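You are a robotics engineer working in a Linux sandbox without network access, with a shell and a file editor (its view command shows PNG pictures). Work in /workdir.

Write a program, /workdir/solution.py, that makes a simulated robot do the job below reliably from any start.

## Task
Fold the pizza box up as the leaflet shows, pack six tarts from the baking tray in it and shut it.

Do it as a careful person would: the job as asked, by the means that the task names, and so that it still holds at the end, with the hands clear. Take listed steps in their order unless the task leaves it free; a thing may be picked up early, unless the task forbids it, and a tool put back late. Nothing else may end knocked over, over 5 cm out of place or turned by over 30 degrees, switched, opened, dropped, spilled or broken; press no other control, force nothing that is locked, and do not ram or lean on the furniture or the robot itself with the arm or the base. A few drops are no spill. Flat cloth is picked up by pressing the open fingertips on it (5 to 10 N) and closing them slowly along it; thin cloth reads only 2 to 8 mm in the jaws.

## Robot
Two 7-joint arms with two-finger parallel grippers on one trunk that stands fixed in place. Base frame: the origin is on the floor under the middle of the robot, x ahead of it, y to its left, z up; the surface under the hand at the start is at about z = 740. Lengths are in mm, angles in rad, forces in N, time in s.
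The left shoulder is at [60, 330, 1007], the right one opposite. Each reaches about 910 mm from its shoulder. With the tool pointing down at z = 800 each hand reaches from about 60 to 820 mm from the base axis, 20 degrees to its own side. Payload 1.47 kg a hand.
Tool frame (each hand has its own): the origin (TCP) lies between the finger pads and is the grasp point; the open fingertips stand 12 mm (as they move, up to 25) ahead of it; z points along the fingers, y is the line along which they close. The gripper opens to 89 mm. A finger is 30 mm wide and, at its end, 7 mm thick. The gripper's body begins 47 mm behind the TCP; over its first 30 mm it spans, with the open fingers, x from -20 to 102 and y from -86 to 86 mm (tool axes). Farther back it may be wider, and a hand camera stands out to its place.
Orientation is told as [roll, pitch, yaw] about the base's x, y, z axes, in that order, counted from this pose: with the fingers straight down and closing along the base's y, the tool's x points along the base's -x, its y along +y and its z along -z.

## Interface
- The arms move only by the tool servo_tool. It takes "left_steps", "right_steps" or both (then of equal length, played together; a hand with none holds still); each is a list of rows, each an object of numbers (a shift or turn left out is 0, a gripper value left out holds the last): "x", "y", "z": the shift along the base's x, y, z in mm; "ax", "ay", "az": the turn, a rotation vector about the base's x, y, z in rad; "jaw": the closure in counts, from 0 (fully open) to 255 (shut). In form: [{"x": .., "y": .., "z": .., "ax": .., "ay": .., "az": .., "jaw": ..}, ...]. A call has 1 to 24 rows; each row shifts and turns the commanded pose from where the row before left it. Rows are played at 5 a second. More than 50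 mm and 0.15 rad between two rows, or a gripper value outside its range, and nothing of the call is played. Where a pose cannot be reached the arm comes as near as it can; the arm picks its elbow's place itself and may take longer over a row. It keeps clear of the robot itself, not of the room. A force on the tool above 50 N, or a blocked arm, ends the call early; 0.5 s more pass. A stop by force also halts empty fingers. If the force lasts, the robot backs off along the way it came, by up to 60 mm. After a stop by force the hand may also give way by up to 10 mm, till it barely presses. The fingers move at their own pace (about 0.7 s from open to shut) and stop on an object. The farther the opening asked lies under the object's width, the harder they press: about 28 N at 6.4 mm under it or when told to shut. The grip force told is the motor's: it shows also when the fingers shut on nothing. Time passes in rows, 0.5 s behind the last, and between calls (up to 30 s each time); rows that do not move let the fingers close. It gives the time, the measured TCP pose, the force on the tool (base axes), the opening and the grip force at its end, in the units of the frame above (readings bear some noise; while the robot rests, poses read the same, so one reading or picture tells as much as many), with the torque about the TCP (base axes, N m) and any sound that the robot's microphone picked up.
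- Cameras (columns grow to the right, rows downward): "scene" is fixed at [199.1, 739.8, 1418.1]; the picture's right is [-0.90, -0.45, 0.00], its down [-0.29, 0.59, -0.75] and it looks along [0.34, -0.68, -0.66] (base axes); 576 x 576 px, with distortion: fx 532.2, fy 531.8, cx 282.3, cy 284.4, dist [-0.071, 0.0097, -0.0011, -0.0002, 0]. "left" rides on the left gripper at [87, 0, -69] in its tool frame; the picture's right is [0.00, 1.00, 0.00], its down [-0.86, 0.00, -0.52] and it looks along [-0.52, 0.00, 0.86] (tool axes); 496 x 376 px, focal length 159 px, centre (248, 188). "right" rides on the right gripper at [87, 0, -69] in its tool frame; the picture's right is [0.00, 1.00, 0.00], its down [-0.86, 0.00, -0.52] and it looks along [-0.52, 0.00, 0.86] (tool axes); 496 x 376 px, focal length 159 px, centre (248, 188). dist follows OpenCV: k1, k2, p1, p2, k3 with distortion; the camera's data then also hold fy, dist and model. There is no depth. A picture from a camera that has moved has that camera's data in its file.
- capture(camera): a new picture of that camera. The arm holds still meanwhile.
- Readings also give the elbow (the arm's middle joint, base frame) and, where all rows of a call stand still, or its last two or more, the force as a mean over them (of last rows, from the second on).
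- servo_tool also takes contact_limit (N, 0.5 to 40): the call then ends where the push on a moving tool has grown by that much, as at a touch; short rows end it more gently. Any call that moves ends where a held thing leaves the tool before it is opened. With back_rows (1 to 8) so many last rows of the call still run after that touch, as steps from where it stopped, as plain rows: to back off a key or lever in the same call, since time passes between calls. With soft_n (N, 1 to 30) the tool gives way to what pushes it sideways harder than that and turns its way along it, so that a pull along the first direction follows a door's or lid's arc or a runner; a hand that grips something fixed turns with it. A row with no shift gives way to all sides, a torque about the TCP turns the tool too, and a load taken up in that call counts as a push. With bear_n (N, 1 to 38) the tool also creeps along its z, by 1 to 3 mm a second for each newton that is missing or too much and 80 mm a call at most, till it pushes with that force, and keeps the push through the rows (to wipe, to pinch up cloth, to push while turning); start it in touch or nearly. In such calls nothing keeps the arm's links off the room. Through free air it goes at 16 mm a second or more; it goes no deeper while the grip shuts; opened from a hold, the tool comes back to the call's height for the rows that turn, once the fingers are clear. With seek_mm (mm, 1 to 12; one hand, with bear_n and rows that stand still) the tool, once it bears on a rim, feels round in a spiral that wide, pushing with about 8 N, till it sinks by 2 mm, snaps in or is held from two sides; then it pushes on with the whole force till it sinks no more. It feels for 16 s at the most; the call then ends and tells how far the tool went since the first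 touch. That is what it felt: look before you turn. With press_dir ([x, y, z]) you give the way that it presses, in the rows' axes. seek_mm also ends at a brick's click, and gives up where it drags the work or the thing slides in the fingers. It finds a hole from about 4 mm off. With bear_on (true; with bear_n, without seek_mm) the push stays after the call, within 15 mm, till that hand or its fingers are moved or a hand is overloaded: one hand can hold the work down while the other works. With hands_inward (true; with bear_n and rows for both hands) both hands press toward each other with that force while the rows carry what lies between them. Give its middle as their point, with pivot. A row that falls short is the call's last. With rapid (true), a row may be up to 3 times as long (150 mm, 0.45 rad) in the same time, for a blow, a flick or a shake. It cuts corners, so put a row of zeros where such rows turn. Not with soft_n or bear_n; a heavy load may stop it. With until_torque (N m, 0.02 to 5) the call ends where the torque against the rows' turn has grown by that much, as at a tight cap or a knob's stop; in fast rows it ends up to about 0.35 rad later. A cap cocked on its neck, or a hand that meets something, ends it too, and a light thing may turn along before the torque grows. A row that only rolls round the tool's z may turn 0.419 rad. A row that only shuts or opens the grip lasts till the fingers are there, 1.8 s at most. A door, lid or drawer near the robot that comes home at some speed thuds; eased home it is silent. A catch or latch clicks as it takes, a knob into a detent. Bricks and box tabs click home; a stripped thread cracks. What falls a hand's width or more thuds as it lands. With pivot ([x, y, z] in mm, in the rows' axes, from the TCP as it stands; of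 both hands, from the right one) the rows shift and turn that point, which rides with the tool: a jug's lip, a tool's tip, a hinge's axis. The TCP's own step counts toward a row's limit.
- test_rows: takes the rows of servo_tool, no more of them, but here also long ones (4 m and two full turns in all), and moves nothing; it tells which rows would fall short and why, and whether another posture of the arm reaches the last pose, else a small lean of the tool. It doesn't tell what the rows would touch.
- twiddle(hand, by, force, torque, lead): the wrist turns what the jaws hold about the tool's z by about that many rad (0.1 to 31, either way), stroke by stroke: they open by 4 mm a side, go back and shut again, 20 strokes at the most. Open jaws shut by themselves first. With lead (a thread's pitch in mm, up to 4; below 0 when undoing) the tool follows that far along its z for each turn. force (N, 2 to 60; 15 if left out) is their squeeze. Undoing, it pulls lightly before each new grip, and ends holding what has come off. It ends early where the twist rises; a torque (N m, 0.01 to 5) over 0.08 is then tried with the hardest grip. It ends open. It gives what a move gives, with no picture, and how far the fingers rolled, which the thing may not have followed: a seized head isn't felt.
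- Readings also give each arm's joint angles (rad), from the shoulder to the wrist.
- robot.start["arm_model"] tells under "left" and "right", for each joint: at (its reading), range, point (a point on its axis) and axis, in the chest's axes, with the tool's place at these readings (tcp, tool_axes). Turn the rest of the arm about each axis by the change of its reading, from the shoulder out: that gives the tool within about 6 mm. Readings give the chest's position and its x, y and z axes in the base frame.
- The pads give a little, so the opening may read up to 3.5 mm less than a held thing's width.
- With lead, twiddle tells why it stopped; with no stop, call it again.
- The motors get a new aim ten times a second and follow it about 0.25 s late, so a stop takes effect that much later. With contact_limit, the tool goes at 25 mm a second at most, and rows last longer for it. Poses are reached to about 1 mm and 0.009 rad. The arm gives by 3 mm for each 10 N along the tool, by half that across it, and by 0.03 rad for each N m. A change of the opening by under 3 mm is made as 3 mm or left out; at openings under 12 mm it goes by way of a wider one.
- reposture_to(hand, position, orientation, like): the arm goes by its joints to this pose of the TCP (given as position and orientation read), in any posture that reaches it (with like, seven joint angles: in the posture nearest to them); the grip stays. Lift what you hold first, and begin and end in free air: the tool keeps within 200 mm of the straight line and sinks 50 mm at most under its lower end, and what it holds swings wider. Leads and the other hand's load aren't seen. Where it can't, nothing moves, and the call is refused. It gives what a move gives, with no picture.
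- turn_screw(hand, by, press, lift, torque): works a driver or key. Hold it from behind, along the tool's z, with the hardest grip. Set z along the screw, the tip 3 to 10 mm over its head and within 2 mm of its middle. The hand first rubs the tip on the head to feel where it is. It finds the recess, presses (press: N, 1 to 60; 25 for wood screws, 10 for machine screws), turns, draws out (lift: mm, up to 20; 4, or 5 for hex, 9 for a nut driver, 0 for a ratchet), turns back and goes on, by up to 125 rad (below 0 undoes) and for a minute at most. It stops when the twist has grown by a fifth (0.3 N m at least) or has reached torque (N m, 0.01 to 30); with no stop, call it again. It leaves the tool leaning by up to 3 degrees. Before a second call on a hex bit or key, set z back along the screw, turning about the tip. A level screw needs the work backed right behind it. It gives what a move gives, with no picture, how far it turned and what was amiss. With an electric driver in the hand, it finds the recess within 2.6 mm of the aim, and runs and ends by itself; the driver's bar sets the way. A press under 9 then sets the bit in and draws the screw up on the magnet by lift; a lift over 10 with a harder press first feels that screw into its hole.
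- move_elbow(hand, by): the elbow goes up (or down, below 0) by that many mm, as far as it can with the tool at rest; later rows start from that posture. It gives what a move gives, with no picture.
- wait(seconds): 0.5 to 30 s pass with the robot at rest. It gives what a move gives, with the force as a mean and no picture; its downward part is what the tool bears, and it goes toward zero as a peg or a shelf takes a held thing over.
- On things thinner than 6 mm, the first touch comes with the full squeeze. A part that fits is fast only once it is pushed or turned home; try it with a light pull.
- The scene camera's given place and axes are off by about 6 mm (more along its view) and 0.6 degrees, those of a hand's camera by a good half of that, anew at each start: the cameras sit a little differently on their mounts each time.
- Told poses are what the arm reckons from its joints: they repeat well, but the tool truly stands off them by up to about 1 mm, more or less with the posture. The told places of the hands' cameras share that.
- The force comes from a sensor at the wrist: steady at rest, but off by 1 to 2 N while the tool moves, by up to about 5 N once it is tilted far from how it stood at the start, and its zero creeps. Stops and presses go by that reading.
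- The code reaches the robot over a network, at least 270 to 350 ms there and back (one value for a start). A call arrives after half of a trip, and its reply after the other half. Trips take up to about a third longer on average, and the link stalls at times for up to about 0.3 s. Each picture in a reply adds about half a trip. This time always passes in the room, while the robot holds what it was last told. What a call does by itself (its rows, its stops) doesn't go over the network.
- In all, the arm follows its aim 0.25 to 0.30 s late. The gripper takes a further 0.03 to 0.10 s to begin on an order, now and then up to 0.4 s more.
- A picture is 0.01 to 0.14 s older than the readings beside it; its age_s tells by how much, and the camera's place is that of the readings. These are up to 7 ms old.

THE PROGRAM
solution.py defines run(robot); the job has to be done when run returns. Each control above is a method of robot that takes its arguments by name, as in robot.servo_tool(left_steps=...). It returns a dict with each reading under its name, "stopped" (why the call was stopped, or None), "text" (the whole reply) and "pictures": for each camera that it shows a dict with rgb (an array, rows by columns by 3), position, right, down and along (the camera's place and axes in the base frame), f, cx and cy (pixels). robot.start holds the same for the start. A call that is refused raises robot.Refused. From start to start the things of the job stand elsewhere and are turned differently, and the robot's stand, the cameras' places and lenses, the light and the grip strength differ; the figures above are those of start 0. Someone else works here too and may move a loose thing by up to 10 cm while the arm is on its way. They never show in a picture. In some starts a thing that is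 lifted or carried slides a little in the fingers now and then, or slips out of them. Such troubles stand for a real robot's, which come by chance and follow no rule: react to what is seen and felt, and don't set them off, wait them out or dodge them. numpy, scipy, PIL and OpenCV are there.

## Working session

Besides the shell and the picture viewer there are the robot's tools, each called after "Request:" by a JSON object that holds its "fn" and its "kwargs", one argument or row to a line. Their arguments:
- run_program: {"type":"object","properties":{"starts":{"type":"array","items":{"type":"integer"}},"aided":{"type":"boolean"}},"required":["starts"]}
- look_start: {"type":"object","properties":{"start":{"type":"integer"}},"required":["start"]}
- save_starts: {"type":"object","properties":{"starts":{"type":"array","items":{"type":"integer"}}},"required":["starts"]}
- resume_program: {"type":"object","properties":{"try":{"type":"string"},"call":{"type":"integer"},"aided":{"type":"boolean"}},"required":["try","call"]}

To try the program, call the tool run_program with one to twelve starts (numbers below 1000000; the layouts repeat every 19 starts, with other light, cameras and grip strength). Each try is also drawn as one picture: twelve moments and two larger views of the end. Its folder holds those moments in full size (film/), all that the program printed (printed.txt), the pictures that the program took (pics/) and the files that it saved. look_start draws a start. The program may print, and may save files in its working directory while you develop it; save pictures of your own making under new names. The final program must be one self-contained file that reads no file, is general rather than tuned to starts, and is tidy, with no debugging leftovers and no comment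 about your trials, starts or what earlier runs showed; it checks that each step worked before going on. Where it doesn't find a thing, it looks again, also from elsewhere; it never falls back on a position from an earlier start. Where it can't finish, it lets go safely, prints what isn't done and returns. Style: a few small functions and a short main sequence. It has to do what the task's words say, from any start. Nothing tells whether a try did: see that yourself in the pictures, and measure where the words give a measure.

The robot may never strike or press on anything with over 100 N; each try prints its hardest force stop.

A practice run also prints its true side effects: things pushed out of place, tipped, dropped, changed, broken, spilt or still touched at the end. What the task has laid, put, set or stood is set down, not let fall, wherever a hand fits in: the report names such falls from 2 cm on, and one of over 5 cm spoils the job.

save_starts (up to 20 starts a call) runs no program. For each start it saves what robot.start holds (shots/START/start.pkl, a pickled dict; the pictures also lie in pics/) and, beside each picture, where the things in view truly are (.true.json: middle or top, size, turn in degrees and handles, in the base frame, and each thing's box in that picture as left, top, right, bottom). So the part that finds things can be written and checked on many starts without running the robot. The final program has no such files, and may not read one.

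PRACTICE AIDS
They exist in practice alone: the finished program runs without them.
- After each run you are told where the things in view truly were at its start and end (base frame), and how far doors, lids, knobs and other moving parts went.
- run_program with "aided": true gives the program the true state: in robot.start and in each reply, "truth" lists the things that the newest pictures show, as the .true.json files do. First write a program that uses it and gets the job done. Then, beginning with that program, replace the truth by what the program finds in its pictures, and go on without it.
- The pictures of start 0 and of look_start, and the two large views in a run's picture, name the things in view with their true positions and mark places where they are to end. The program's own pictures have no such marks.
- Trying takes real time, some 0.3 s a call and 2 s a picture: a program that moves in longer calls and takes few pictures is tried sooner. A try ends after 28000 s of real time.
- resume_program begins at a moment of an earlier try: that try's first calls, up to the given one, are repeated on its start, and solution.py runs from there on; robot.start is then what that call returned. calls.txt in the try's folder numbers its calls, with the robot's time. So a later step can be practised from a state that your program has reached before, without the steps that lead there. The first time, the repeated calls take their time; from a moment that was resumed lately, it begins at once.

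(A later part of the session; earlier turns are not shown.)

```bash
cd /workdir && cat src/f_lid.py
```

```text
# ------------------------------------------------------------------------- the lid, wings and flap

WALL_MIDDLE = -98.0      # the v of the double front wall's middle


def with_front_at(box, x, y, yaw):
    return replace(box, x=x + WALL_MIDDLE * sin(yaw), y=y - WALL_MIDDLE * cos(yaw), yaw=yaw)


def grip_front(job):
    """Take the box by its front wall with the right hand."""
    arms = job.arms
    for _ in attempts("the front wall cannot be gripped", 4):
        if job.holder == "right":
            return
        box = job.measure("right")
        grip = Pose(box.at(0, WALL_MIDDLE, 14 + tip_length(9)), box.facing(180), 40.0)
        arms.settle("right", grip.shifted(UP * 50))
        if arms.go("right", grip, touch=6, step=10):
            arms.go("right", grip.opened(0), count=4)
        if 6 < arms.width("right") < 13:
            job.holder = "right"
        else:
            release_front(job)


def release_front(job):
    job.holder = None
    job.arms.go("right", job.arms.aim["right"].opened(40), count=3)
    job.arms.go("right", job.arms.aim["right"].shifted(UP * 70), step=25)


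def carrying(job, target):
    """The pose of the right hand that brings the box it holds to target."""
    grip, box = job.arms.aim["right"], job.box
    rotation = target.axes @ box.axes.T
    return Pose(target.at(0, 0) + rotation @ (grip.tcp - box.at(0, 0)), rotation @ grip.axes, 0.0)


def carry(job, x, y, yaw):
    grip_front(job)
    target = with_front_at(job.box, x, y, yaw)
    job.arms.go("right", carrying(job, target), step=15, count=int(abs(yaw - job.box.yaw) / 2) + 1)
    job.box = target


def tip_box(job, tilt):
    for angle in np.linspace(job.box.tilt, tilt, 6)[1:]:
        target = replace(job.box, tilt=angle)
        job.arms.go("right", carrying(job, target), count=2)
        job.box = target


def lid_place(job):
    return 535.0, max(160.0, tray_edge(job) + 75)


def pinching(box, name, u, v, slant, opening, back=0.0):
    """The left hand's jaws round a panel, tips at (u, v), pointing to the front but for slant."""
    axes = box.panel(name)[0] @ turn("z", slant) @ attitude(180, -90)
    return Pose(box.on(name, u, v) - axes[:, 2] * (tip_length(CARD) + back), axes, opening)


def pinch(job, grip):
    """Shut the left hand's jaws at this pose. True if they hold card."""
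    job.arms.go("left", grip.opened(0), count=5)
    return 1.5 < job.arms.width("left") < 6


def raise_lid(job):
    """Tip the box so that the flap comes off the table, pinch the flap and swing the back wall up."""
    arms = job.arms

    def at_flap(box, opening=0.0, back=0.0):
        return pinching(box, "flap", 0, FLAP_EDGE - 20, 0, opening, back)

    def swing(back, lid, tilt):
        target = replace(job.box, tilt=tilt).folded({"back": back, "lid": lid})
        arms.move({"left": [at_flap(target)], "right": [carrying(job, target)]}, count=4)
        job.box = target

    arms.go("left", tip_at(job.box.at(0, 200, 260), job.box.facing(180)))
    arms.go_home("left")
    carry(job, *lid_place(job), 25)
    for _ in attempts("the back wall does not stay raised", 4):
        box = job.measure("left", "back")
        if box.fold("back") > 22:
            return
        tip_box(job, 15)
        job.box = job.box.folded({"back": box.fold("back") - 3, "lid": -2.0})
        arms.go("left", Pose(box.at(0, 450, 220), box.facing(180, -45), 80), at_flap(job.box, 80, 60))
        arms.settle("left", at_flap(job.box, 80))
        if not pinch(job, at_flap(job.box)):
            arms.go("left", at_flap(job.box, 80), at_flap(job.box, 80, 60), count=4)
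            tip_box(job, 0)
            continue
        swing(5, 3, 10)
        swing(13, 5, 5)
        for back in (20, 35, 50, 65, 80, 90):
            swing(back, 8, 0)
        arms.wait(6)
        arms.go("left", *[at_flap(job.box.folded({"back": back, "lid": lid}))
                          for back, lid in ((80, 6), (70, 4), (60, 2), (48, 0))], count=2)
        job.box = job.box.folded({"back": 48.0, "lid": 0.0})
        arms.go("left", at_flap(job.box, 60), at_flap(job.box, 60, 60), count=4)
        job.box = job.box.folded({"back": 35.0, "lid": 4.0})


class Bend(NamedTuple):
    """How a wing or the flap is folded."""
    name: object
    grip: tuple          # u, v and slant of the pinch
    top: float           # bent to this angle for `dwell` seconds, it will rest at `rest`
    dwell: float
    rest: float
    yaws: tuple          # the box is turned meanwhile, which keeps the left arm within its reach


BENDS = (Bend(("wing", FAR), (118.4, 275, -70), 146, 8, 86, (46, 30)),
         Bend(("wing", NEAR), (-119.4, 290, 60), 146, 8, 86, (-10, -2)),
         Bend("flap", (0, FLAP_EDGE - 18, 0), 115, 0.5, 60, (25, 25)))


def bend_panel(job, bend):
    """Pinch a panel, bend it over and let it go at the angle at which it will rest."""
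    arms, first, now = job.arms, job.box, job.box.fold(bend.name)
    x, y, _ = first.at(0, WALL_MIDDLE)

    def swing(start, end):
        angles = np.linspace(start, end, int(abs(end - start) / 6) + 2)
        yaws = first.yaw - bend.yaws[0] + np.interp(angles, (now, bend.top), bend.yaws)
        boxes = [with_front_at(first, x, y, yaw).folded({bend.name: angle}) for angle, yaw in zip(angles, yaws)]
        arms.move({"left": [pinching(box, bend.name, *bend.grip, 0) for box in boxes],
                   "right": [carrying(job, box) for box in boxes]})
        job.box = boxes[-1]

    def at(opening, back=0.0):
        return pinching(job.box, bend.name, *bend.grip, opening, back)

    arms.go("left", at(70, 35).shifted(UP * 90), step=30)
    arms.settle("left", at(70, 35), at(70), step=25)
    if pinch(job, at(70)):
        swing(now, bend.top)
        arms.wait(bend.dwell)
        swing(bend.top, bend.rest)
    arms.go("left", at(30), count=3)
    arms.go("left", at(30, 100), step=25)


def press_wing(job, name, top):
    """Roll a standing wing over by its free edge. The lid sinks to the table, which then backs it."""
    arms, flat = job.arms, job.box.folded({"back": 0.0, "lid": 0.0})

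    def on_edge(angle, push):
        edge = flat.folded({name: angle}).on(name, name[1] * WING_EDGE, 245) + UP * CARD / 2 * abs(cos(angle))
        return tip_at(edge - arms.give("left") @ UP * push, flat.facing(180))

    arms.settle("left", on_edge(88, 0).shifted(UP * 200), on_edge(88, 0).shifted(UP * 150))
    arms.go("left", on_edge(88, 0), step=12)
    arms.go("left", *[on_edge(angle, 8) for angle in np.linspace(88, top, 10)], count=2)
    arms.wait(5)
    arms.go("left", *[on_edge(angle, push) for angle, push in ((135, 6), (120, 4), (105, 3), (92, 2))], count=2)
    arms.go("left", on_edge(92, 0).shifted(UP * 170), step=12)


def square_wing(job, name):
    """A pinched wing springs back to just short of square, where it would land on the side wall."""
    for attempt in attempts("a wing does not stand square", 5):
        if job.measure("left", "back", name).fold(name) > 85 and attempt:
            return
        press_wing(job, name, 152 + 3 * attempt)


def fold_wings_and_flap(job):
    for bend in BENDS:
        for _ in attempts("a wing or the flap does not stay folded", 4):
            if job.box.fold(bend.name) > bend.rest - 12:
                break
            job.arms.go_home("left")
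            carry(job, *lid_place(job), bend.yaws[0])
            job.measure("left", "back", bend.name)
            bend_panel(job, bend)
            job.measure("left", "back", bend.name)
        if bend.name != "flap":
            square_wing(job, bend.name)


def set_by_tray(job):
    carry(job, 440, tray_edge(job) + 40, 0)
    release_front(job)


# ------------------------------------------------------------------------------------------- tarts

SLOTS = [(56, 50), (-56, 50), (0, 30), (56, -25), (-56, -25), (0, -45)]
AROUND, LETTING_GO = 70.0, 60.0      # the jaws' openings at a tart
HOLDING = (47.5, 46.0, 44.5)         # and those that hold it, the gentlest first
CARRIED = 55.0                       # a tart lifted so high clears the walls


def tart_axes(*places):
    """Fingers down, leaning away from the robot as far as it takes to reach all these places."""
    for lean in (0, 8, 16, 24, 32):
        axes = attitude(180, 0, -lean)
        wrists = [at_tart(place, axes, 75, AROUND).tcp - WRIST * axes[:, 2] for place in places]
        if all(np.linalg.norm(wrist - SHOULDER["right"]) < REACH for wrist in wrists):
            break
    return axes


def at_tart(place, axes, height, opening):
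    """The pose that has a tart between the jaws, when it is so high above this place on the tray."""
    tips = 8 + FINGER * abs(axes[2, 0])
    centre = np.r_[place[:2], TABLE + 18 + height]
    return Pose(centre + axes[:, 2] * ((18 - tips) / -axes[2, 2] - tip_length(TART)), axes, opening)


def finger_room(box, tart, others, twist):
    """How clear the open fingers stay of the other tarts and the walls, with the hand turned so."""
    corners = [tart + turn("z", twist) @ [x, y, 0] for x in (-FINGER, 0, FINGER) for y in (-39, 39)]
    gaps = [np.linalg.norm((corner - other)[:2]) - TART / 2 - 4 for corner in corners for other in others]
    walls = [abs(np.abs((corner - box.at(0, 0)) @ box.axes)[:2].max() - HALF_U) - 18 for corner in corners]
    return min(gaps + walls)


def choose_tart(box, tarts, packed):
    """The tart that is easiest to take, and the turn of the hand for it."""
    def ease(choice):
        tart, twist = choice
        others = [other for other in tarts + packed if other is not tart]
        return min(finger_room(box, tart, others, twist), 5) - abs(twist) / 30 - tart[0] / 1000

    return max(((tart, twist) for tart in tarts for twist in range(-75, 76, 15)), key=ease)


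def tart_squeezes(arms):
    """Several readings of the grip force, which flickers on soft pastry; 0 if the opening fits no tart."""
    for _ in range(4):
        yield arms.squeeze("right") if 38 < arms.width("right") < 54 else 0.0
        arms.wait(0.5)


def holds_tart(arms):
    return any(squeeze > 0.45 for squeeze in tart_squeezes(arms))


def grip_tart(job, around):
    """Shut the jaws no farther than it takes to feel the tart well. True if it is felt."""
    for opening in HOLDING:
        job.source = around.opened(opening)
        job.arms.go("right", job.source, count=6)
        if np.mean(list(tart_squeezes(job.arms))) > 0.95:
            return True
        job.arms.go("right", around, count=3)
    return False


def take_tart(job, tart, axes):
    """Follow a tart down by eye, take it gently and lift it. True if it has come along."""
    arms = job.arms
    for height in (75, 28):
        arms.go("right", *[at_tart(tart, axes, height, AROUND)] * 2, step=30)
        seen = [found for found in find_tarts(job.view("right"), tart, 60) if near(found, [tart], 22)]
        if not seen:
            return False
        tart = seen[0]
    around = at_tart(tart, axes, 0, AROUND)
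    if not (arms.go("right", around.shifted(UP * 25), around, step=4, touch=2.5) and grip_tart(job, around)):
        return False
    arms.go("right", job.source.shifted(UP * CARRIED), step=15)
    if not holds_tart(arms):
        print("A tart has slipped out of the jaws; looking for it.")
        return False
    return True


def set_tart(job, slots, axes):
    """Set the tart down in the first of these slots that is clear."""
    arms = job.arms
    for slot in slots:
        goal = at_tart(job.box.at(*slot), axes, 0, job.source.opening)
        arms.go("right", goal.shifted(UP * CARRIED), goal.shifted(UP * 28), step=25)
        arms.go("right", goal.shifted(UP * -3), step=5, touch=3)
        if arms.pose("right").tcp[2] < goal.tcp[2] + 11 or not holds_tart(arms):
            arms.go("right", arms.aim["right"].opened(LETTING_GO), count=3)
            return
        arms.go("right", goal.shifted(UP * CARRIED), step=15)
    raise Trouble("there is no room for a tart")


def check_box(job):
    """Look into the box. Returns its free slots, the tarts in it and those of them that lie astray."""
    box = job.measure("right")
    packed = [tart for tart in find_tarts(job.view("right"), box.at(0, 0), 130) if box.holds(tart)]
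    free = [slot for slot in SLOTS if not near(box.at(*slot), packed, 16)]
    return free, packed, [tart for tart in packed if not near(tart, [box.at(*slot) for slot in SLOTS], 16)]


def behind_lid(box):
    """Where the left hand waits."""
    return Pose(box.at(-30, 360, 290), box.facing(180, -35), SLACK)


def pack_tarts(job):
    arms = job.arms
    arms.go("left", behind_lid(job.box))
    for _ in attempts("not all six tarts are packed", 18):
        pose = arms.aim["right"]
        arms.go("right", pose.shifted(UP * max(0, TABLE + 110 - pose.tcp[2])), step=25)
        free, packed, astray = check_box(job)
        if not free:
            return
        tarts = astray or survey(job, len(free))
        if tarts:
            tart, twist = choose_tart(job.box, tarts, packed)
            axes = tart_axes(tart, job.box.at(*free[0]))
            if take_tart(job, tart, turn("z", twist) @ axes):
                set_tart(job, free, axes)


# ---------------------------------------------------------------------------------------- shutting

# From open to shut; in the last state but one the flap lies on the front wall.
LID_STATES = [{"back": back, "lid": lid, "flap": 86 if lid > 90 else 54} for back, lid in (
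    (31, 0), (38, 6), (45, 14), (50, 24), (55, 33), (60, 42), (63, 50), (66, 56), (69, 60), (75, 61),
    (81, 65), (85, 71), (88, 78), (89, 86), (87, 93))]
# The angles of the back wall and the lid, where the finger pushes, and how the hand leans.
LID_STAGES = [(42, 6, 170, 55), (55, 9, 165, 48), (70, 13, 155, 40), (85, 18, 145, 32), (90, 28, 130, 26),
              (90, 36, 120, 22), (90, 42, 110, 20), (90, 48, 100, 20), (90, 54, 90, 20), (90, 60, 82, 20)]


def pushing_lid(box, back, lid, reach, lean, opening=0.0):
    """The left hand's front finger on the lid's outside, `reach` from the lid's crease."""
    box = box.folded({"back": back, "lid": lid})
    axes, inward = box.facing(180, -lean), box.panel("lid")[0][:, 2]
    corners = [(0, 0, 0), (0, 7, 0), (0, 13, -5)] + [(0, -7, 0)] * (opening == 0)
    proud = max(inward @ axes @ corner for corner in corners)
    return tip_at(box.on("lid", 0, LID_CREASE + reach, -CARD / 2 - proud), axes, opening, opening / 2)


def swing_lid(job):
    """Push the lid over from wherever it stands, until its flap hangs above the front wall."""
    arms, box = job.arms, job.box
    back, lid = box.fold("back"), box.fold("lid")
    stages = [stage for stage in LID_STAGES if stage[0] + stage[1] > back + lid + 5] or LID_STAGES[-1:]
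    (_, _, reach, lean), behind = stages[0], -box.panel("lid")[0][:, 2]
    arms.go("left", behind_lid(box).opened(0),
            pushing_lid(box, back, lid, reach + 15, lean).shifted(behind * 40),
            pushing_lid(box, back, lid, reach + 2, lean).shifted(behind * 12))
    if not arms.go("left", *[pushing_lid(box, *stage) for stage in stages], count=3, touch=20):
        raise Trouble("the lid catches on something")
    arms.go("left", *[pushing_lid(box, 90, 60, 80, 20, opening) for opening in range(15, 86, 7)])
    arms.go("left", pushing_lid(box, 90, 65, 79, 20, 85), count=3)


def tuck_flap(job):
    """Push the flap in with a finger of the right hand while the left one lowers the lid."""
    arms, box = job.arms, job.box

    def tucking(v, height):
        return tip_at(box.at(0, v, height), box.facing(180, 45), 60, 30)

    arms.move({"right": [tucking(-135, 88)], "left": [pushing_lid(box, 90, 75, 79, 20, 85)]}, count=5)
    arms.go("right", *[tucking(v, height) for v, height in (
        (-108, 83), (-101, 79), (-94, 77), (-88, 75), (-82, 75), (-77, 75))], count=3)
    for lid, v, height in ((78, -79, 67), (81, -81, 60), (84, -83, 57)):
        arms.move({"right": [tucking(v, height)], "left": [pushing_lid(box, 90, lid, 78, 20, 85)]}, count=3)
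    arms.go("right", tucking(-100, 58), tucking(-130, 75), count=3)


def lift_flap(job):
    """Get under a flap that lies on the front wall, and raise it above the wall."""
    job.arms.go("right", *[tip_at(job.box.at(0, v, height), job.box.facing(180, 45), 0) for v, height in (
        (-170, 90), (-145, 18), (-112, 18), (-110, 53), (-110, 53), (-150, 53))], count=4)


def press_lid(job):
    """Press the lid home and take both hands away."""
    arms, box = job.arms, job.box
    arms.go("left", *[pushing_lid(box, 90, lid, 77, 16, 85) for lid in (86, 89, 91, 93)], count=3)
    arms.wait(3)
    leave = pushing_lid(box, 90, 90, 70, 16, 85)
    arms.go("left", leave.shifted(UP * 10), leave.shifted(UP * 100), count=3)
    arms.move({"left": [behind_lid(box)], "right": [arms.aim["right"].shifted(box.way(0, -70, 75))]})


def shut_lid(job):
    """Shut the lid with the left hand, while the right one steadies the box by its front wall."""
    arms = job.arms
    for _ in attempts("the lid does not stay shut", 4):
        box = job.measure("right", states=LID_STATES)
        down = box.fold("back") + box.fold("lid") > 168
        if down and box.fold("flap") > 75:
            return
        if down:
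            swing_lid(job)
            lift_flap(job)
        else:
            arms.land("right", tip_at(box.at(0, -94, RIM + 5), box.facing(180, 45), 0), 12, 40)
            swing_lid(job)
            rest = arms.pose("right").opened(0)
            arms.go("right", rest.shifted(box.way(0, -3, 3)), rest.shifted(box.way(0, -45, 15)), count=3)
        tuck_flap(job)
        press_lid(job)


# ----------------------------------------------------------------------------------------- the job

def put_back(job):
    """Set the tart in the right hand down where it was taken."""
    arms, source = job.arms, job.source
    here = arms.pose("right").opened(source.opening)
    high = source.shifted(UP * CARRIED)
    arms.go("right", here._replace(tcp=np.r_[here.tcp[:2], high.tcp[2]]), high, step=20)
    arms.go("right", source, step=5, touch=3)
    arms.go("right", arms.aim["right"].opened(LETTING_GO), count=3)


def let_go(job):
    """Free both hands from whatever they were doing, the one that holds the box last."""
    arms = job.arms
    for hand in sorted(HANDS, key=lambda hand: hand == job.holder):
        with suppress(Trouble, job.robot.Refused):
            if hand == "right" and job.box and job.box.tilt:
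                tip_box(job, 0)
            if hand == "right" and job.source and holds_tart(arms):
                put_back(job)
        with suppress(Trouble, job.robot.Refused):
            pose = arms.pose(hand).shifted(UP * 2)
            if 1.5 < pose.opening < 15 and arms.squeeze(hand) > 10:
                pose = pose.opened(30)
            back = pose.shifted(-90 * pose.axes[:, 2])
            arms.go(hand, pose, count=4)
            arms.go(hand, back, back.shifted(UP * max(0, TABLE + 250 - back.tcp[2])), step=25)
    for hand in reversed(HANDS):
        arms.go_home(hand)
    job.holder = None
    job.box = job.box and replace(job.box, tilt=0.0)


def persist(job, step):
    """Do a step, and begin it anew with free hands where it fails. True once it has worked."""
    for _ in range(6):
        try:
            step(job)
            return True
        except (Trouble, job.robot.Refused) as trouble:
            print("Letting go:", trouble)
            let_go(job)
    return False


STEPS = (("bring the blank into reach", bring_blank), ("fold the sides up", fold_sides),
         ("fold the ears in", fold_ears), ("fold and lock the front wall", fold_front),
         ("raise the back wall", raise_lid), ("fold the wings and the flap", fold_wings_and_flap),
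         ("set the box by the tray", set_by_tray), ("pack the tarts", pack_tarts), ("shut the lid", shut_lid))


def run(robot):
    job = Job(robot)
    for number, (_, step) in enumerate(STEPS):
        if not persist(job, step):
            print("Not done:", ", ".join(name for name, _ in STEPS[number:]))
            return
    print("The box is folded, packed with six tarts and shut.")
```

```bash
cd /workdir && cat src/a_base.py src/b_model.py
```

```text
"""Fold a pizza box from its flat blank, pack six tarts in it and shut it.

Lengths are in mm, angles in degrees and forces in N. The box frame has its origin on the table
under the middle of the bottom panel: u runs across the box, v from the front wall to the lid.

The box is found by fitting a jointed model of the blank to the hand cameras' pictures. Card springs
back, so each crease is bent past its angle and held there a while. One hand always holds the box.
"""
import re
from contextlib import suppress
from dataclasses import dataclass, field, replace
from typing import NamedTuple

import cv2
import numpy as np
from scipy.spatial.transform import Rotation

HANDS = ("left", "right")
SHOULDER = {"left": np.array([60.0, 330.0, 1007.0]), "right": np.array([60.0, -330.0, 1007.0])}
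WRIST = 265.0            # from the TCP back to the wrist
REACH = 695.0            # from the shoulder to the wrist, at most
TABLE = 740.0
UP = np.array([0.0, 0.0, 1.0])
OPEN = 88.7              # the widest opening of the jaws
SLACK = 8.7              # a narrow opening at which empty jaws never squeeze
FINGER = 15.0            # half a finger's width


class Trouble(Exception):
    """A step cannot be finished."""


# ---------------------------------------------------------------------------------------- geometry

def sin(angle):
    return np.sin(np.radians(angle))


def cos(angle):
    return np.cos(np.radians(angle))


def turn(axis, angle):
    return Rotation.from_euler(axis, angle, degrees=True).as_matrix()


def attitude(yaw, roll=0.0, pitch=0.0):
    """Tool axes: fingers down, turned by yaw, then tipped towards +y (roll) and -x (pitch)."""
    return turn("y", pitch) @ turn("x", roll) @ turn("z", yaw) @ np.diag([-1.0, 1.0, -1.0])


def tip_length(opening):
    """How far the fingertips stand ahead of the TCP."""
    return np.sqrt(55.0 ** 2 - (opening / 2 - 9) ** 2) - 30.1


class Pose(NamedTuple):
    tcp: np.ndarray
    axes: np.ndarray
    opening: float

    def shifted(self, by):
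        return self._replace(tcp=self.tcp + by)

    def opened(self, opening):
        return self._replace(opening=opening)

    @property
    def tip(self):
        return self.tcp + self.axes[:, 2] * tip_length(self.opening)


def tip_at(point, axes, opening=SLACK, aside=0.0):
    """The pose that has the fingertips' middle, or the spot `aside` along the tool's y, at point."""
    return Pose(point - axes @ [0.0, aside, tip_length(opening)], axes, opening)


def leant(axes, towards, angle):
    """These tool axes with the fingers tipped towards a level direction."""
    hinge = np.cross(towards, UP)
    return Rotation.from_rotvec(np.radians(angle) * hinge / np.linalg.norm(hinge)).as_matrix() @ axes


def reaching(hand, pose):
    """This pose, leant about its fingertips as far as it takes to be within the arm's reach."""
    for angle in range(31):
        trial = tip_at(pose.tip, leant(pose.axes, pose.tip - SHOULDER[hand], angle), pose.opening)
        if np.linalg.norm(trial.tcp - WRIST * trial.axes[:, 2] - SHOULDER[hand]) < REACH:
            break
    return trial


def twist_between(start, end):
    return Rotation.from_matrix(end.axes @ start.axes.T).as_rotvec()


def rows_needed(start, end, step):
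    return int(np.ceil(max(np.linalg.norm(end.tcp - start.tcp) / step,
                           np.linalg.norm(twist_between(start, end)) / 0.12, 1)))


def between(start, end, count):
    """The poses of so many rows from start to end."""
    twist = twist_between(start, end)
    return [Pose(start.tcp + (end.tcp - start.tcp) * share,
                 Rotation.from_rotvec(twist * share).as_matrix() @ start.axes, end.opening)
            for share in np.arange(1, count + 1) / count]


# -------------------------------------------------------------------------------------------- arms

class Arms:
    """Both arms, moved through absolute poses."""

    JOINT_GIVE = np.array([1.7, 1.15, 1.2, 1.45, 0.9, 0.4, 0.0]) * 1e-6   # rad for each N mm
    HOME = {"left": ([440, 520, TABLE + 300], 135, [0.2, -0.25, -0.65, 2.05, -0.15, 1.35, -1.05]),
            "right": ([430, -300, TABLE + 280], -135, [1.2, -0.6, -0.9, 2.2, -0.5, 1.35, -0.25])}

    def __init__(self, robot):
        self.robot, self.now, self.model = robot, robot.start, robot.start["arm_model"]
        self.aim = {hand: self.pose(hand) for hand in HANDS}
        self.heard = ""

    def pose(self, hand):
        axes = Rotation.from_euler("xyz", self.now[hand + "_orientation"]).as_matrix()
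        return Pose(np.array(self.now[hand + "_position"], float), axes @ attitude(0),
                    self.width(hand))

    def width(self, hand):
        return float(self.now[hand + "_width"])

    def squeeze(self, hand):
        return float(self.now[hand + "_gripper_force"])

    def force(self, hand):
        return np.array(self.now[hand + "_wrist_force"], float)

    def give(self, hand):
        """The matrix that tells how far the tool yields to a force in the present posture."""
        model = self.model[hand]
        axes, shift, joints = np.eye(3), np.zeros(3), []
        for axis, point, zero, angle in zip(np.array(model["axis"]), np.array(model["point"]),
                                            model["at"], self.now[hand + "_joint angles"]):
            joints.append((axes @ axis, axes @ point + shift))
            bend = Rotation.from_rotvec(axis * (angle - zero)).as_matrix()
            axes, shift = axes @ bend, shift + axes @ (point - bend @ point)
        tcp = axes @ np.array(model["tcp"]) + shift
        levers = np.array([np.cross(axis, tcp - point) for axis, point in joints])
        return levers.T @ (self.JOINT_GIVE[:, None] * levers) + 0.18 * np.eye(3)

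    def wait(self, seconds):
        self.note(self.robot.wait(seconds=seconds))

    def go_home(self, hand):
        """If the way is free, take up a posture from which the work lies within the joints' ranges."""
        position, yaw, joints = self.HOME[hand]
        with suppress(self.robot.Refused):
            self.note(self.robot.reposture_to(hand=hand, position=position, like=joints,
                                              orientation=[0, 0, float(np.radians(yaw))]))
            self.aim[hand] = self.pose(hand)

    def note(self, reply):
        self.now = reply
        self.heard += reply.get("heard") or ""

    def rows(self, hand, poses):
        rows, last = [], self.aim[hand]
        for pose in poses:
            row = dict(zip(("x", "y", "z", "ax", "ay", "az"),
                           np.r_[pose.tcp - last.tcp, twist_between(last, pose)].tolist()))
            if pose.opening != last.opening:
                row["jaw"] = int(np.clip(round(255 * (1 - pose.opening / OPEN)), 0, 255))
            rows.append(row)
            last = pose
        return rows

    def plan(self, paths, step, count):
        """Cut paths of equally many poses into rows, so that the hands pass their poses together."""
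        plan = {hand: [self.aim[hand]] for hand in paths}
        for goals in zip(*paths.values()):
            rows = max(count, *(rows_needed(plan[hand][-1], goal, step) for hand, goal in zip(paths, goals)))
            for hand, goal in zip(paths, goals):
                plan[hand] += between(plan[hand][-1], goal, rows)
        return {hand: poses[1:] for hand, poses in plan.items()}

    def move(self, paths, step=40.0, count=1, touch=None):
        """Move the hands along their lists of poses, in `count` rows or more to each pose.

        With `touch` the move ends where the push has grown by so much; it then returns False.
        """
        plan = self.plan(paths, step, count)
        while any(plan.values()):
            steps = {hand + "_steps": self.rows(hand, poses[:24]) for hand, poses in plan.items()}
            self.note(self.robot.servo_tool(**steps, **({"contact_limit": touch} if touch else {})))
            stop = self.now["stopped"]
            if not stop:
                self.aim.update({hand: poses[:24][-1] for hand, poses in plan.items()})
                plan = {hand: poses[24:] for hand, poses in plan.items()}
                self.check_arrival(plan)
                continue
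            done = int((re.findall(r"row (\d+)", stop) or [1])[0]) - 1
            rest = {hand: poses[done:] or poses[-1:] for hand, poses in plan.items()}
            size = len(next(iter(rest.values())))
            rest = {hand: rest.get(hand, [self.aim[hand]] * size) for hand in HANDS}
            self.aim = {hand: self.pose(hand) for hand in HANDS}
            if "held thing left" in stop:
                plan = self.plan(rest, 40.0, 1)
            elif touch:
                self.move({hand: poses[:1] for hand, poses in rest.items() if hand not in paths})
                return False
            else:
                raise Trouble("a move was stopped: " + stop)
        return True

    def check_arrival(self, hands):
        """A hand that presses on something stays short of its aim; a free one must not."""
        for hand in hands:
            pose, aim = self.pose(hand), self.aim[hand]
            error = np.linalg.norm(np.r_[pose.tcp - aim.tcp, 100 * twist_between(pose, aim)])
            if error > (48 if np.linalg.norm(self.force(hand)) > 4 else 10):
                self.aim.update({hand: self.pose(hand).opened(self.aim[hand].opening) for hand in hands})
                raise Trouble("the %s hand does not reach its place" % hand)

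    def go(self, hand, *path, **options):
        return self.move({hand: list(path)}, **options)

    def settle(self, hand, *path, **options):
        """Move through free air, and count further moves from where the hand then reads."""
        self.go(hand, *path, path[-1], **options)
        self.aim[hand] = self.aim[hand]._replace(tcp=self.pose(hand).tcp)

    def land(self, hand, contact, press, above=20.0):
        """Come down on the table or the card so gently that nothing bounces, and press on it."""
        self.settle(hand, contact.shifted(UP * above), contact.shifted(UP * 5), step=25)
        free, sink = self.force(hand), -self.give(hand) @ UP
        pushes = np.linspace(0, 1, 9 if press > 10 else 4) ** 1.5 * min(press, 0.8 * press + 1)
        self.go(hand, contact.shifted(UP * 3.5), contact.shifted(UP * 2),
                *[contact.shifted(sink * push) for push in pushes], count=2)
        if press > 10:
            excess = self.force(hand) - free - UP * press
            self.go(hand, self.aim[hand].shifted(self.give(hand) @ excess), count=2)


# ----------------------------------------------------------------------------------------- the box

CARD = 2.7               # thickness
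HALF_U, HALF_V = 96.5, 101.5          # the creases round the bottom panel
SIDE_EDGE, WING_EDGE, EAR_CREASE = 142.0, 129.6, 98.5
TOP_CREASE, INNER_CREASE, FRONT_EDGE = -146.4, -153.4, -197.0
LID_CREASE, WING_CREASE, FLAP_CREASE, FLAP_EDGE = 146.9, 91.4, 340.0, 378.0
RIM = 47.8               # height of the finished front wall
TART, TART_TOP = 52.0, 23.0           # a tart's width, and its rim's height over the table
NEAR, FAR = -1, 1        # the signs of u
FRONT, BACK = -1, 1      # the signs of v


class Panel(NamedTuple):
    parent: object
    crease: tuple        # a point of the crease, on the flat blank
    axis: tuple          # the panel folds up about this direction
    outline: list


def strip(start, end, half, half_at_end=None):
    far = half_at_end or half
    return [(-half, start), (half, start), (far, end), (-far, end)]


def blank_panels():
    panels = {
        "bottom": Panel(None, (0, 0), (1, 0), strip(-HALF_V, HALF_V, HALF_U)),
        "front": Panel("bottom", (0, -HALF_V), (-1, 0), strip(-HALF_V, TOP_CREASE, 97.5)),
        "top": Panel("front", (0, TOP_CREASE), (-1, 0), strip(TOP_CREASE, INNER_CREASE, 94.5)),
        "inner": Panel("top", (0, INNER_CREASE), (-1, 0), strip(INNER_CREASE, FRONT_EDGE, 94, 91.5)),
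        "back": Panel("bottom", (0, HALF_V), (1, 0), strip(HALF_V, LID_CREASE, 97)),
        "lid": Panel("back", (0, LID_CREASE), (1, 0), strip(LID_CREASE, FLAP_CREASE, 92.5)),
        "flap": Panel("lid", (0, FLAP_CREASE), (1, 0), strip(FLAP_CREASE, FLAP_EDGE, 88, 76))}
    side = [(HALF_U, -EAR_CREASE), (SIDE_EDGE, -EAR_CREASE), (SIDE_EDGE, EAR_CREASE),
            (HALF_U, EAR_CREASE)]
    wing = [(91.4, 153.5), (98.5, 154), (106.4, 159), (115.4, 169), (122.4, 180), (WING_EDGE, 193.5),
            (WING_EDGE, 320.5), (91.4, 334)]
    tab = [(37, FRONT_EDGE), (38.5, -200), (69.5, -200), (71, FRONT_EDGE)]
    for su in (NEAR, FAR):
        for name, parent, crease, outline in (("side", "bottom", HALF_U, side),
                                              ("wing", "lid", WING_CREASE, wing),
                                              ("tab", "inner", 0, tab)):
            panels[name, su] = Panel(parent, (su * crease, 0), (0, -su),
                                     [(su * u, v) for u, v in outline])
        for sv, end in ((FRONT, 157.2), (BACK, 151.8)):
            ear = [(100, EAR_CREASE), (140.4, EAR_CREASE), (140.4, end - 19), (130.5, end), (100, end)]
            panels["ear", su, sv] = Panel(("side", su), (0, sv * EAR_CREASE), (sv, 0),
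                                          [(su * u, sv * v) for u, v in ear])
    return panels


PANELS = blank_panels()


@dataclass(frozen=True)
class Box:
    """Where the box is, how far it is tipped over its front edge, and its creases' angles."""
    x: float
    y: float
    yaw: float
    tilt: float = 0.0
    folds: dict = field(default_factory=dict)

    def folded(self, folds):
        return replace(self, folds={**self.folds, **folds})

    def fold(self, name):
        return self.folds.get(name, 0.0)

    def loose(self, others=()):
        """The creases that have been bent and are not locked, and these others."""
        locked = ("front", "top", "inner", "side") if self.fold("inner") > 80 else ()
        return [name for name in PANELS if name in others or name in self.folds
                and name not in locked and name[0] not in locked]

    @property
    def axes(self):
        return turn("z", self.yaw) @ turn("x", self.tilt)

    def way(self, u, v, h=0.0):
        return self.axes @ [u, v, h]

    def at(self, u, v, h=0.0):
        edge = HALF_V + CARD / 2
        return [self.x, self.y, TABLE] + turn("z", self.yaw) @ [0, -edge, 0] + self.way(u, v + edge, h)

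    def holds(self, point):
        """Whether a point lies over the bottom panel."""
        return np.abs((point - self.at(0, 0)) @ self.axes)[:2].max() < HALF_U

    def facing(self, yaw, roll=0.0, pitch=0.0):
        return self.axes @ attitude(yaw, roll, pitch)

    def panel(self, name):
        """The axes and origin that carry a point of the flat blank's middle plane to its place."""
        parent, crease, axis, _ = PANELS[name]
        if parent is None:
            return self.axes, self.at(0, 0, CARD / 2)
        axes, origin = self.panel(parent)
        bend = Rotation.from_rotvec(np.radians(self.fold(name)) * np.r_[axis, 0]).as_matrix()
        return axes @ bend, origin + axes @ (np.eye(3) - bend) @ np.r_[crease, 0]

    def on(self, name, u, v, h=0.0):
        axes, origin = self.panel(name)
        return origin + axes @ [u, v, h]
```

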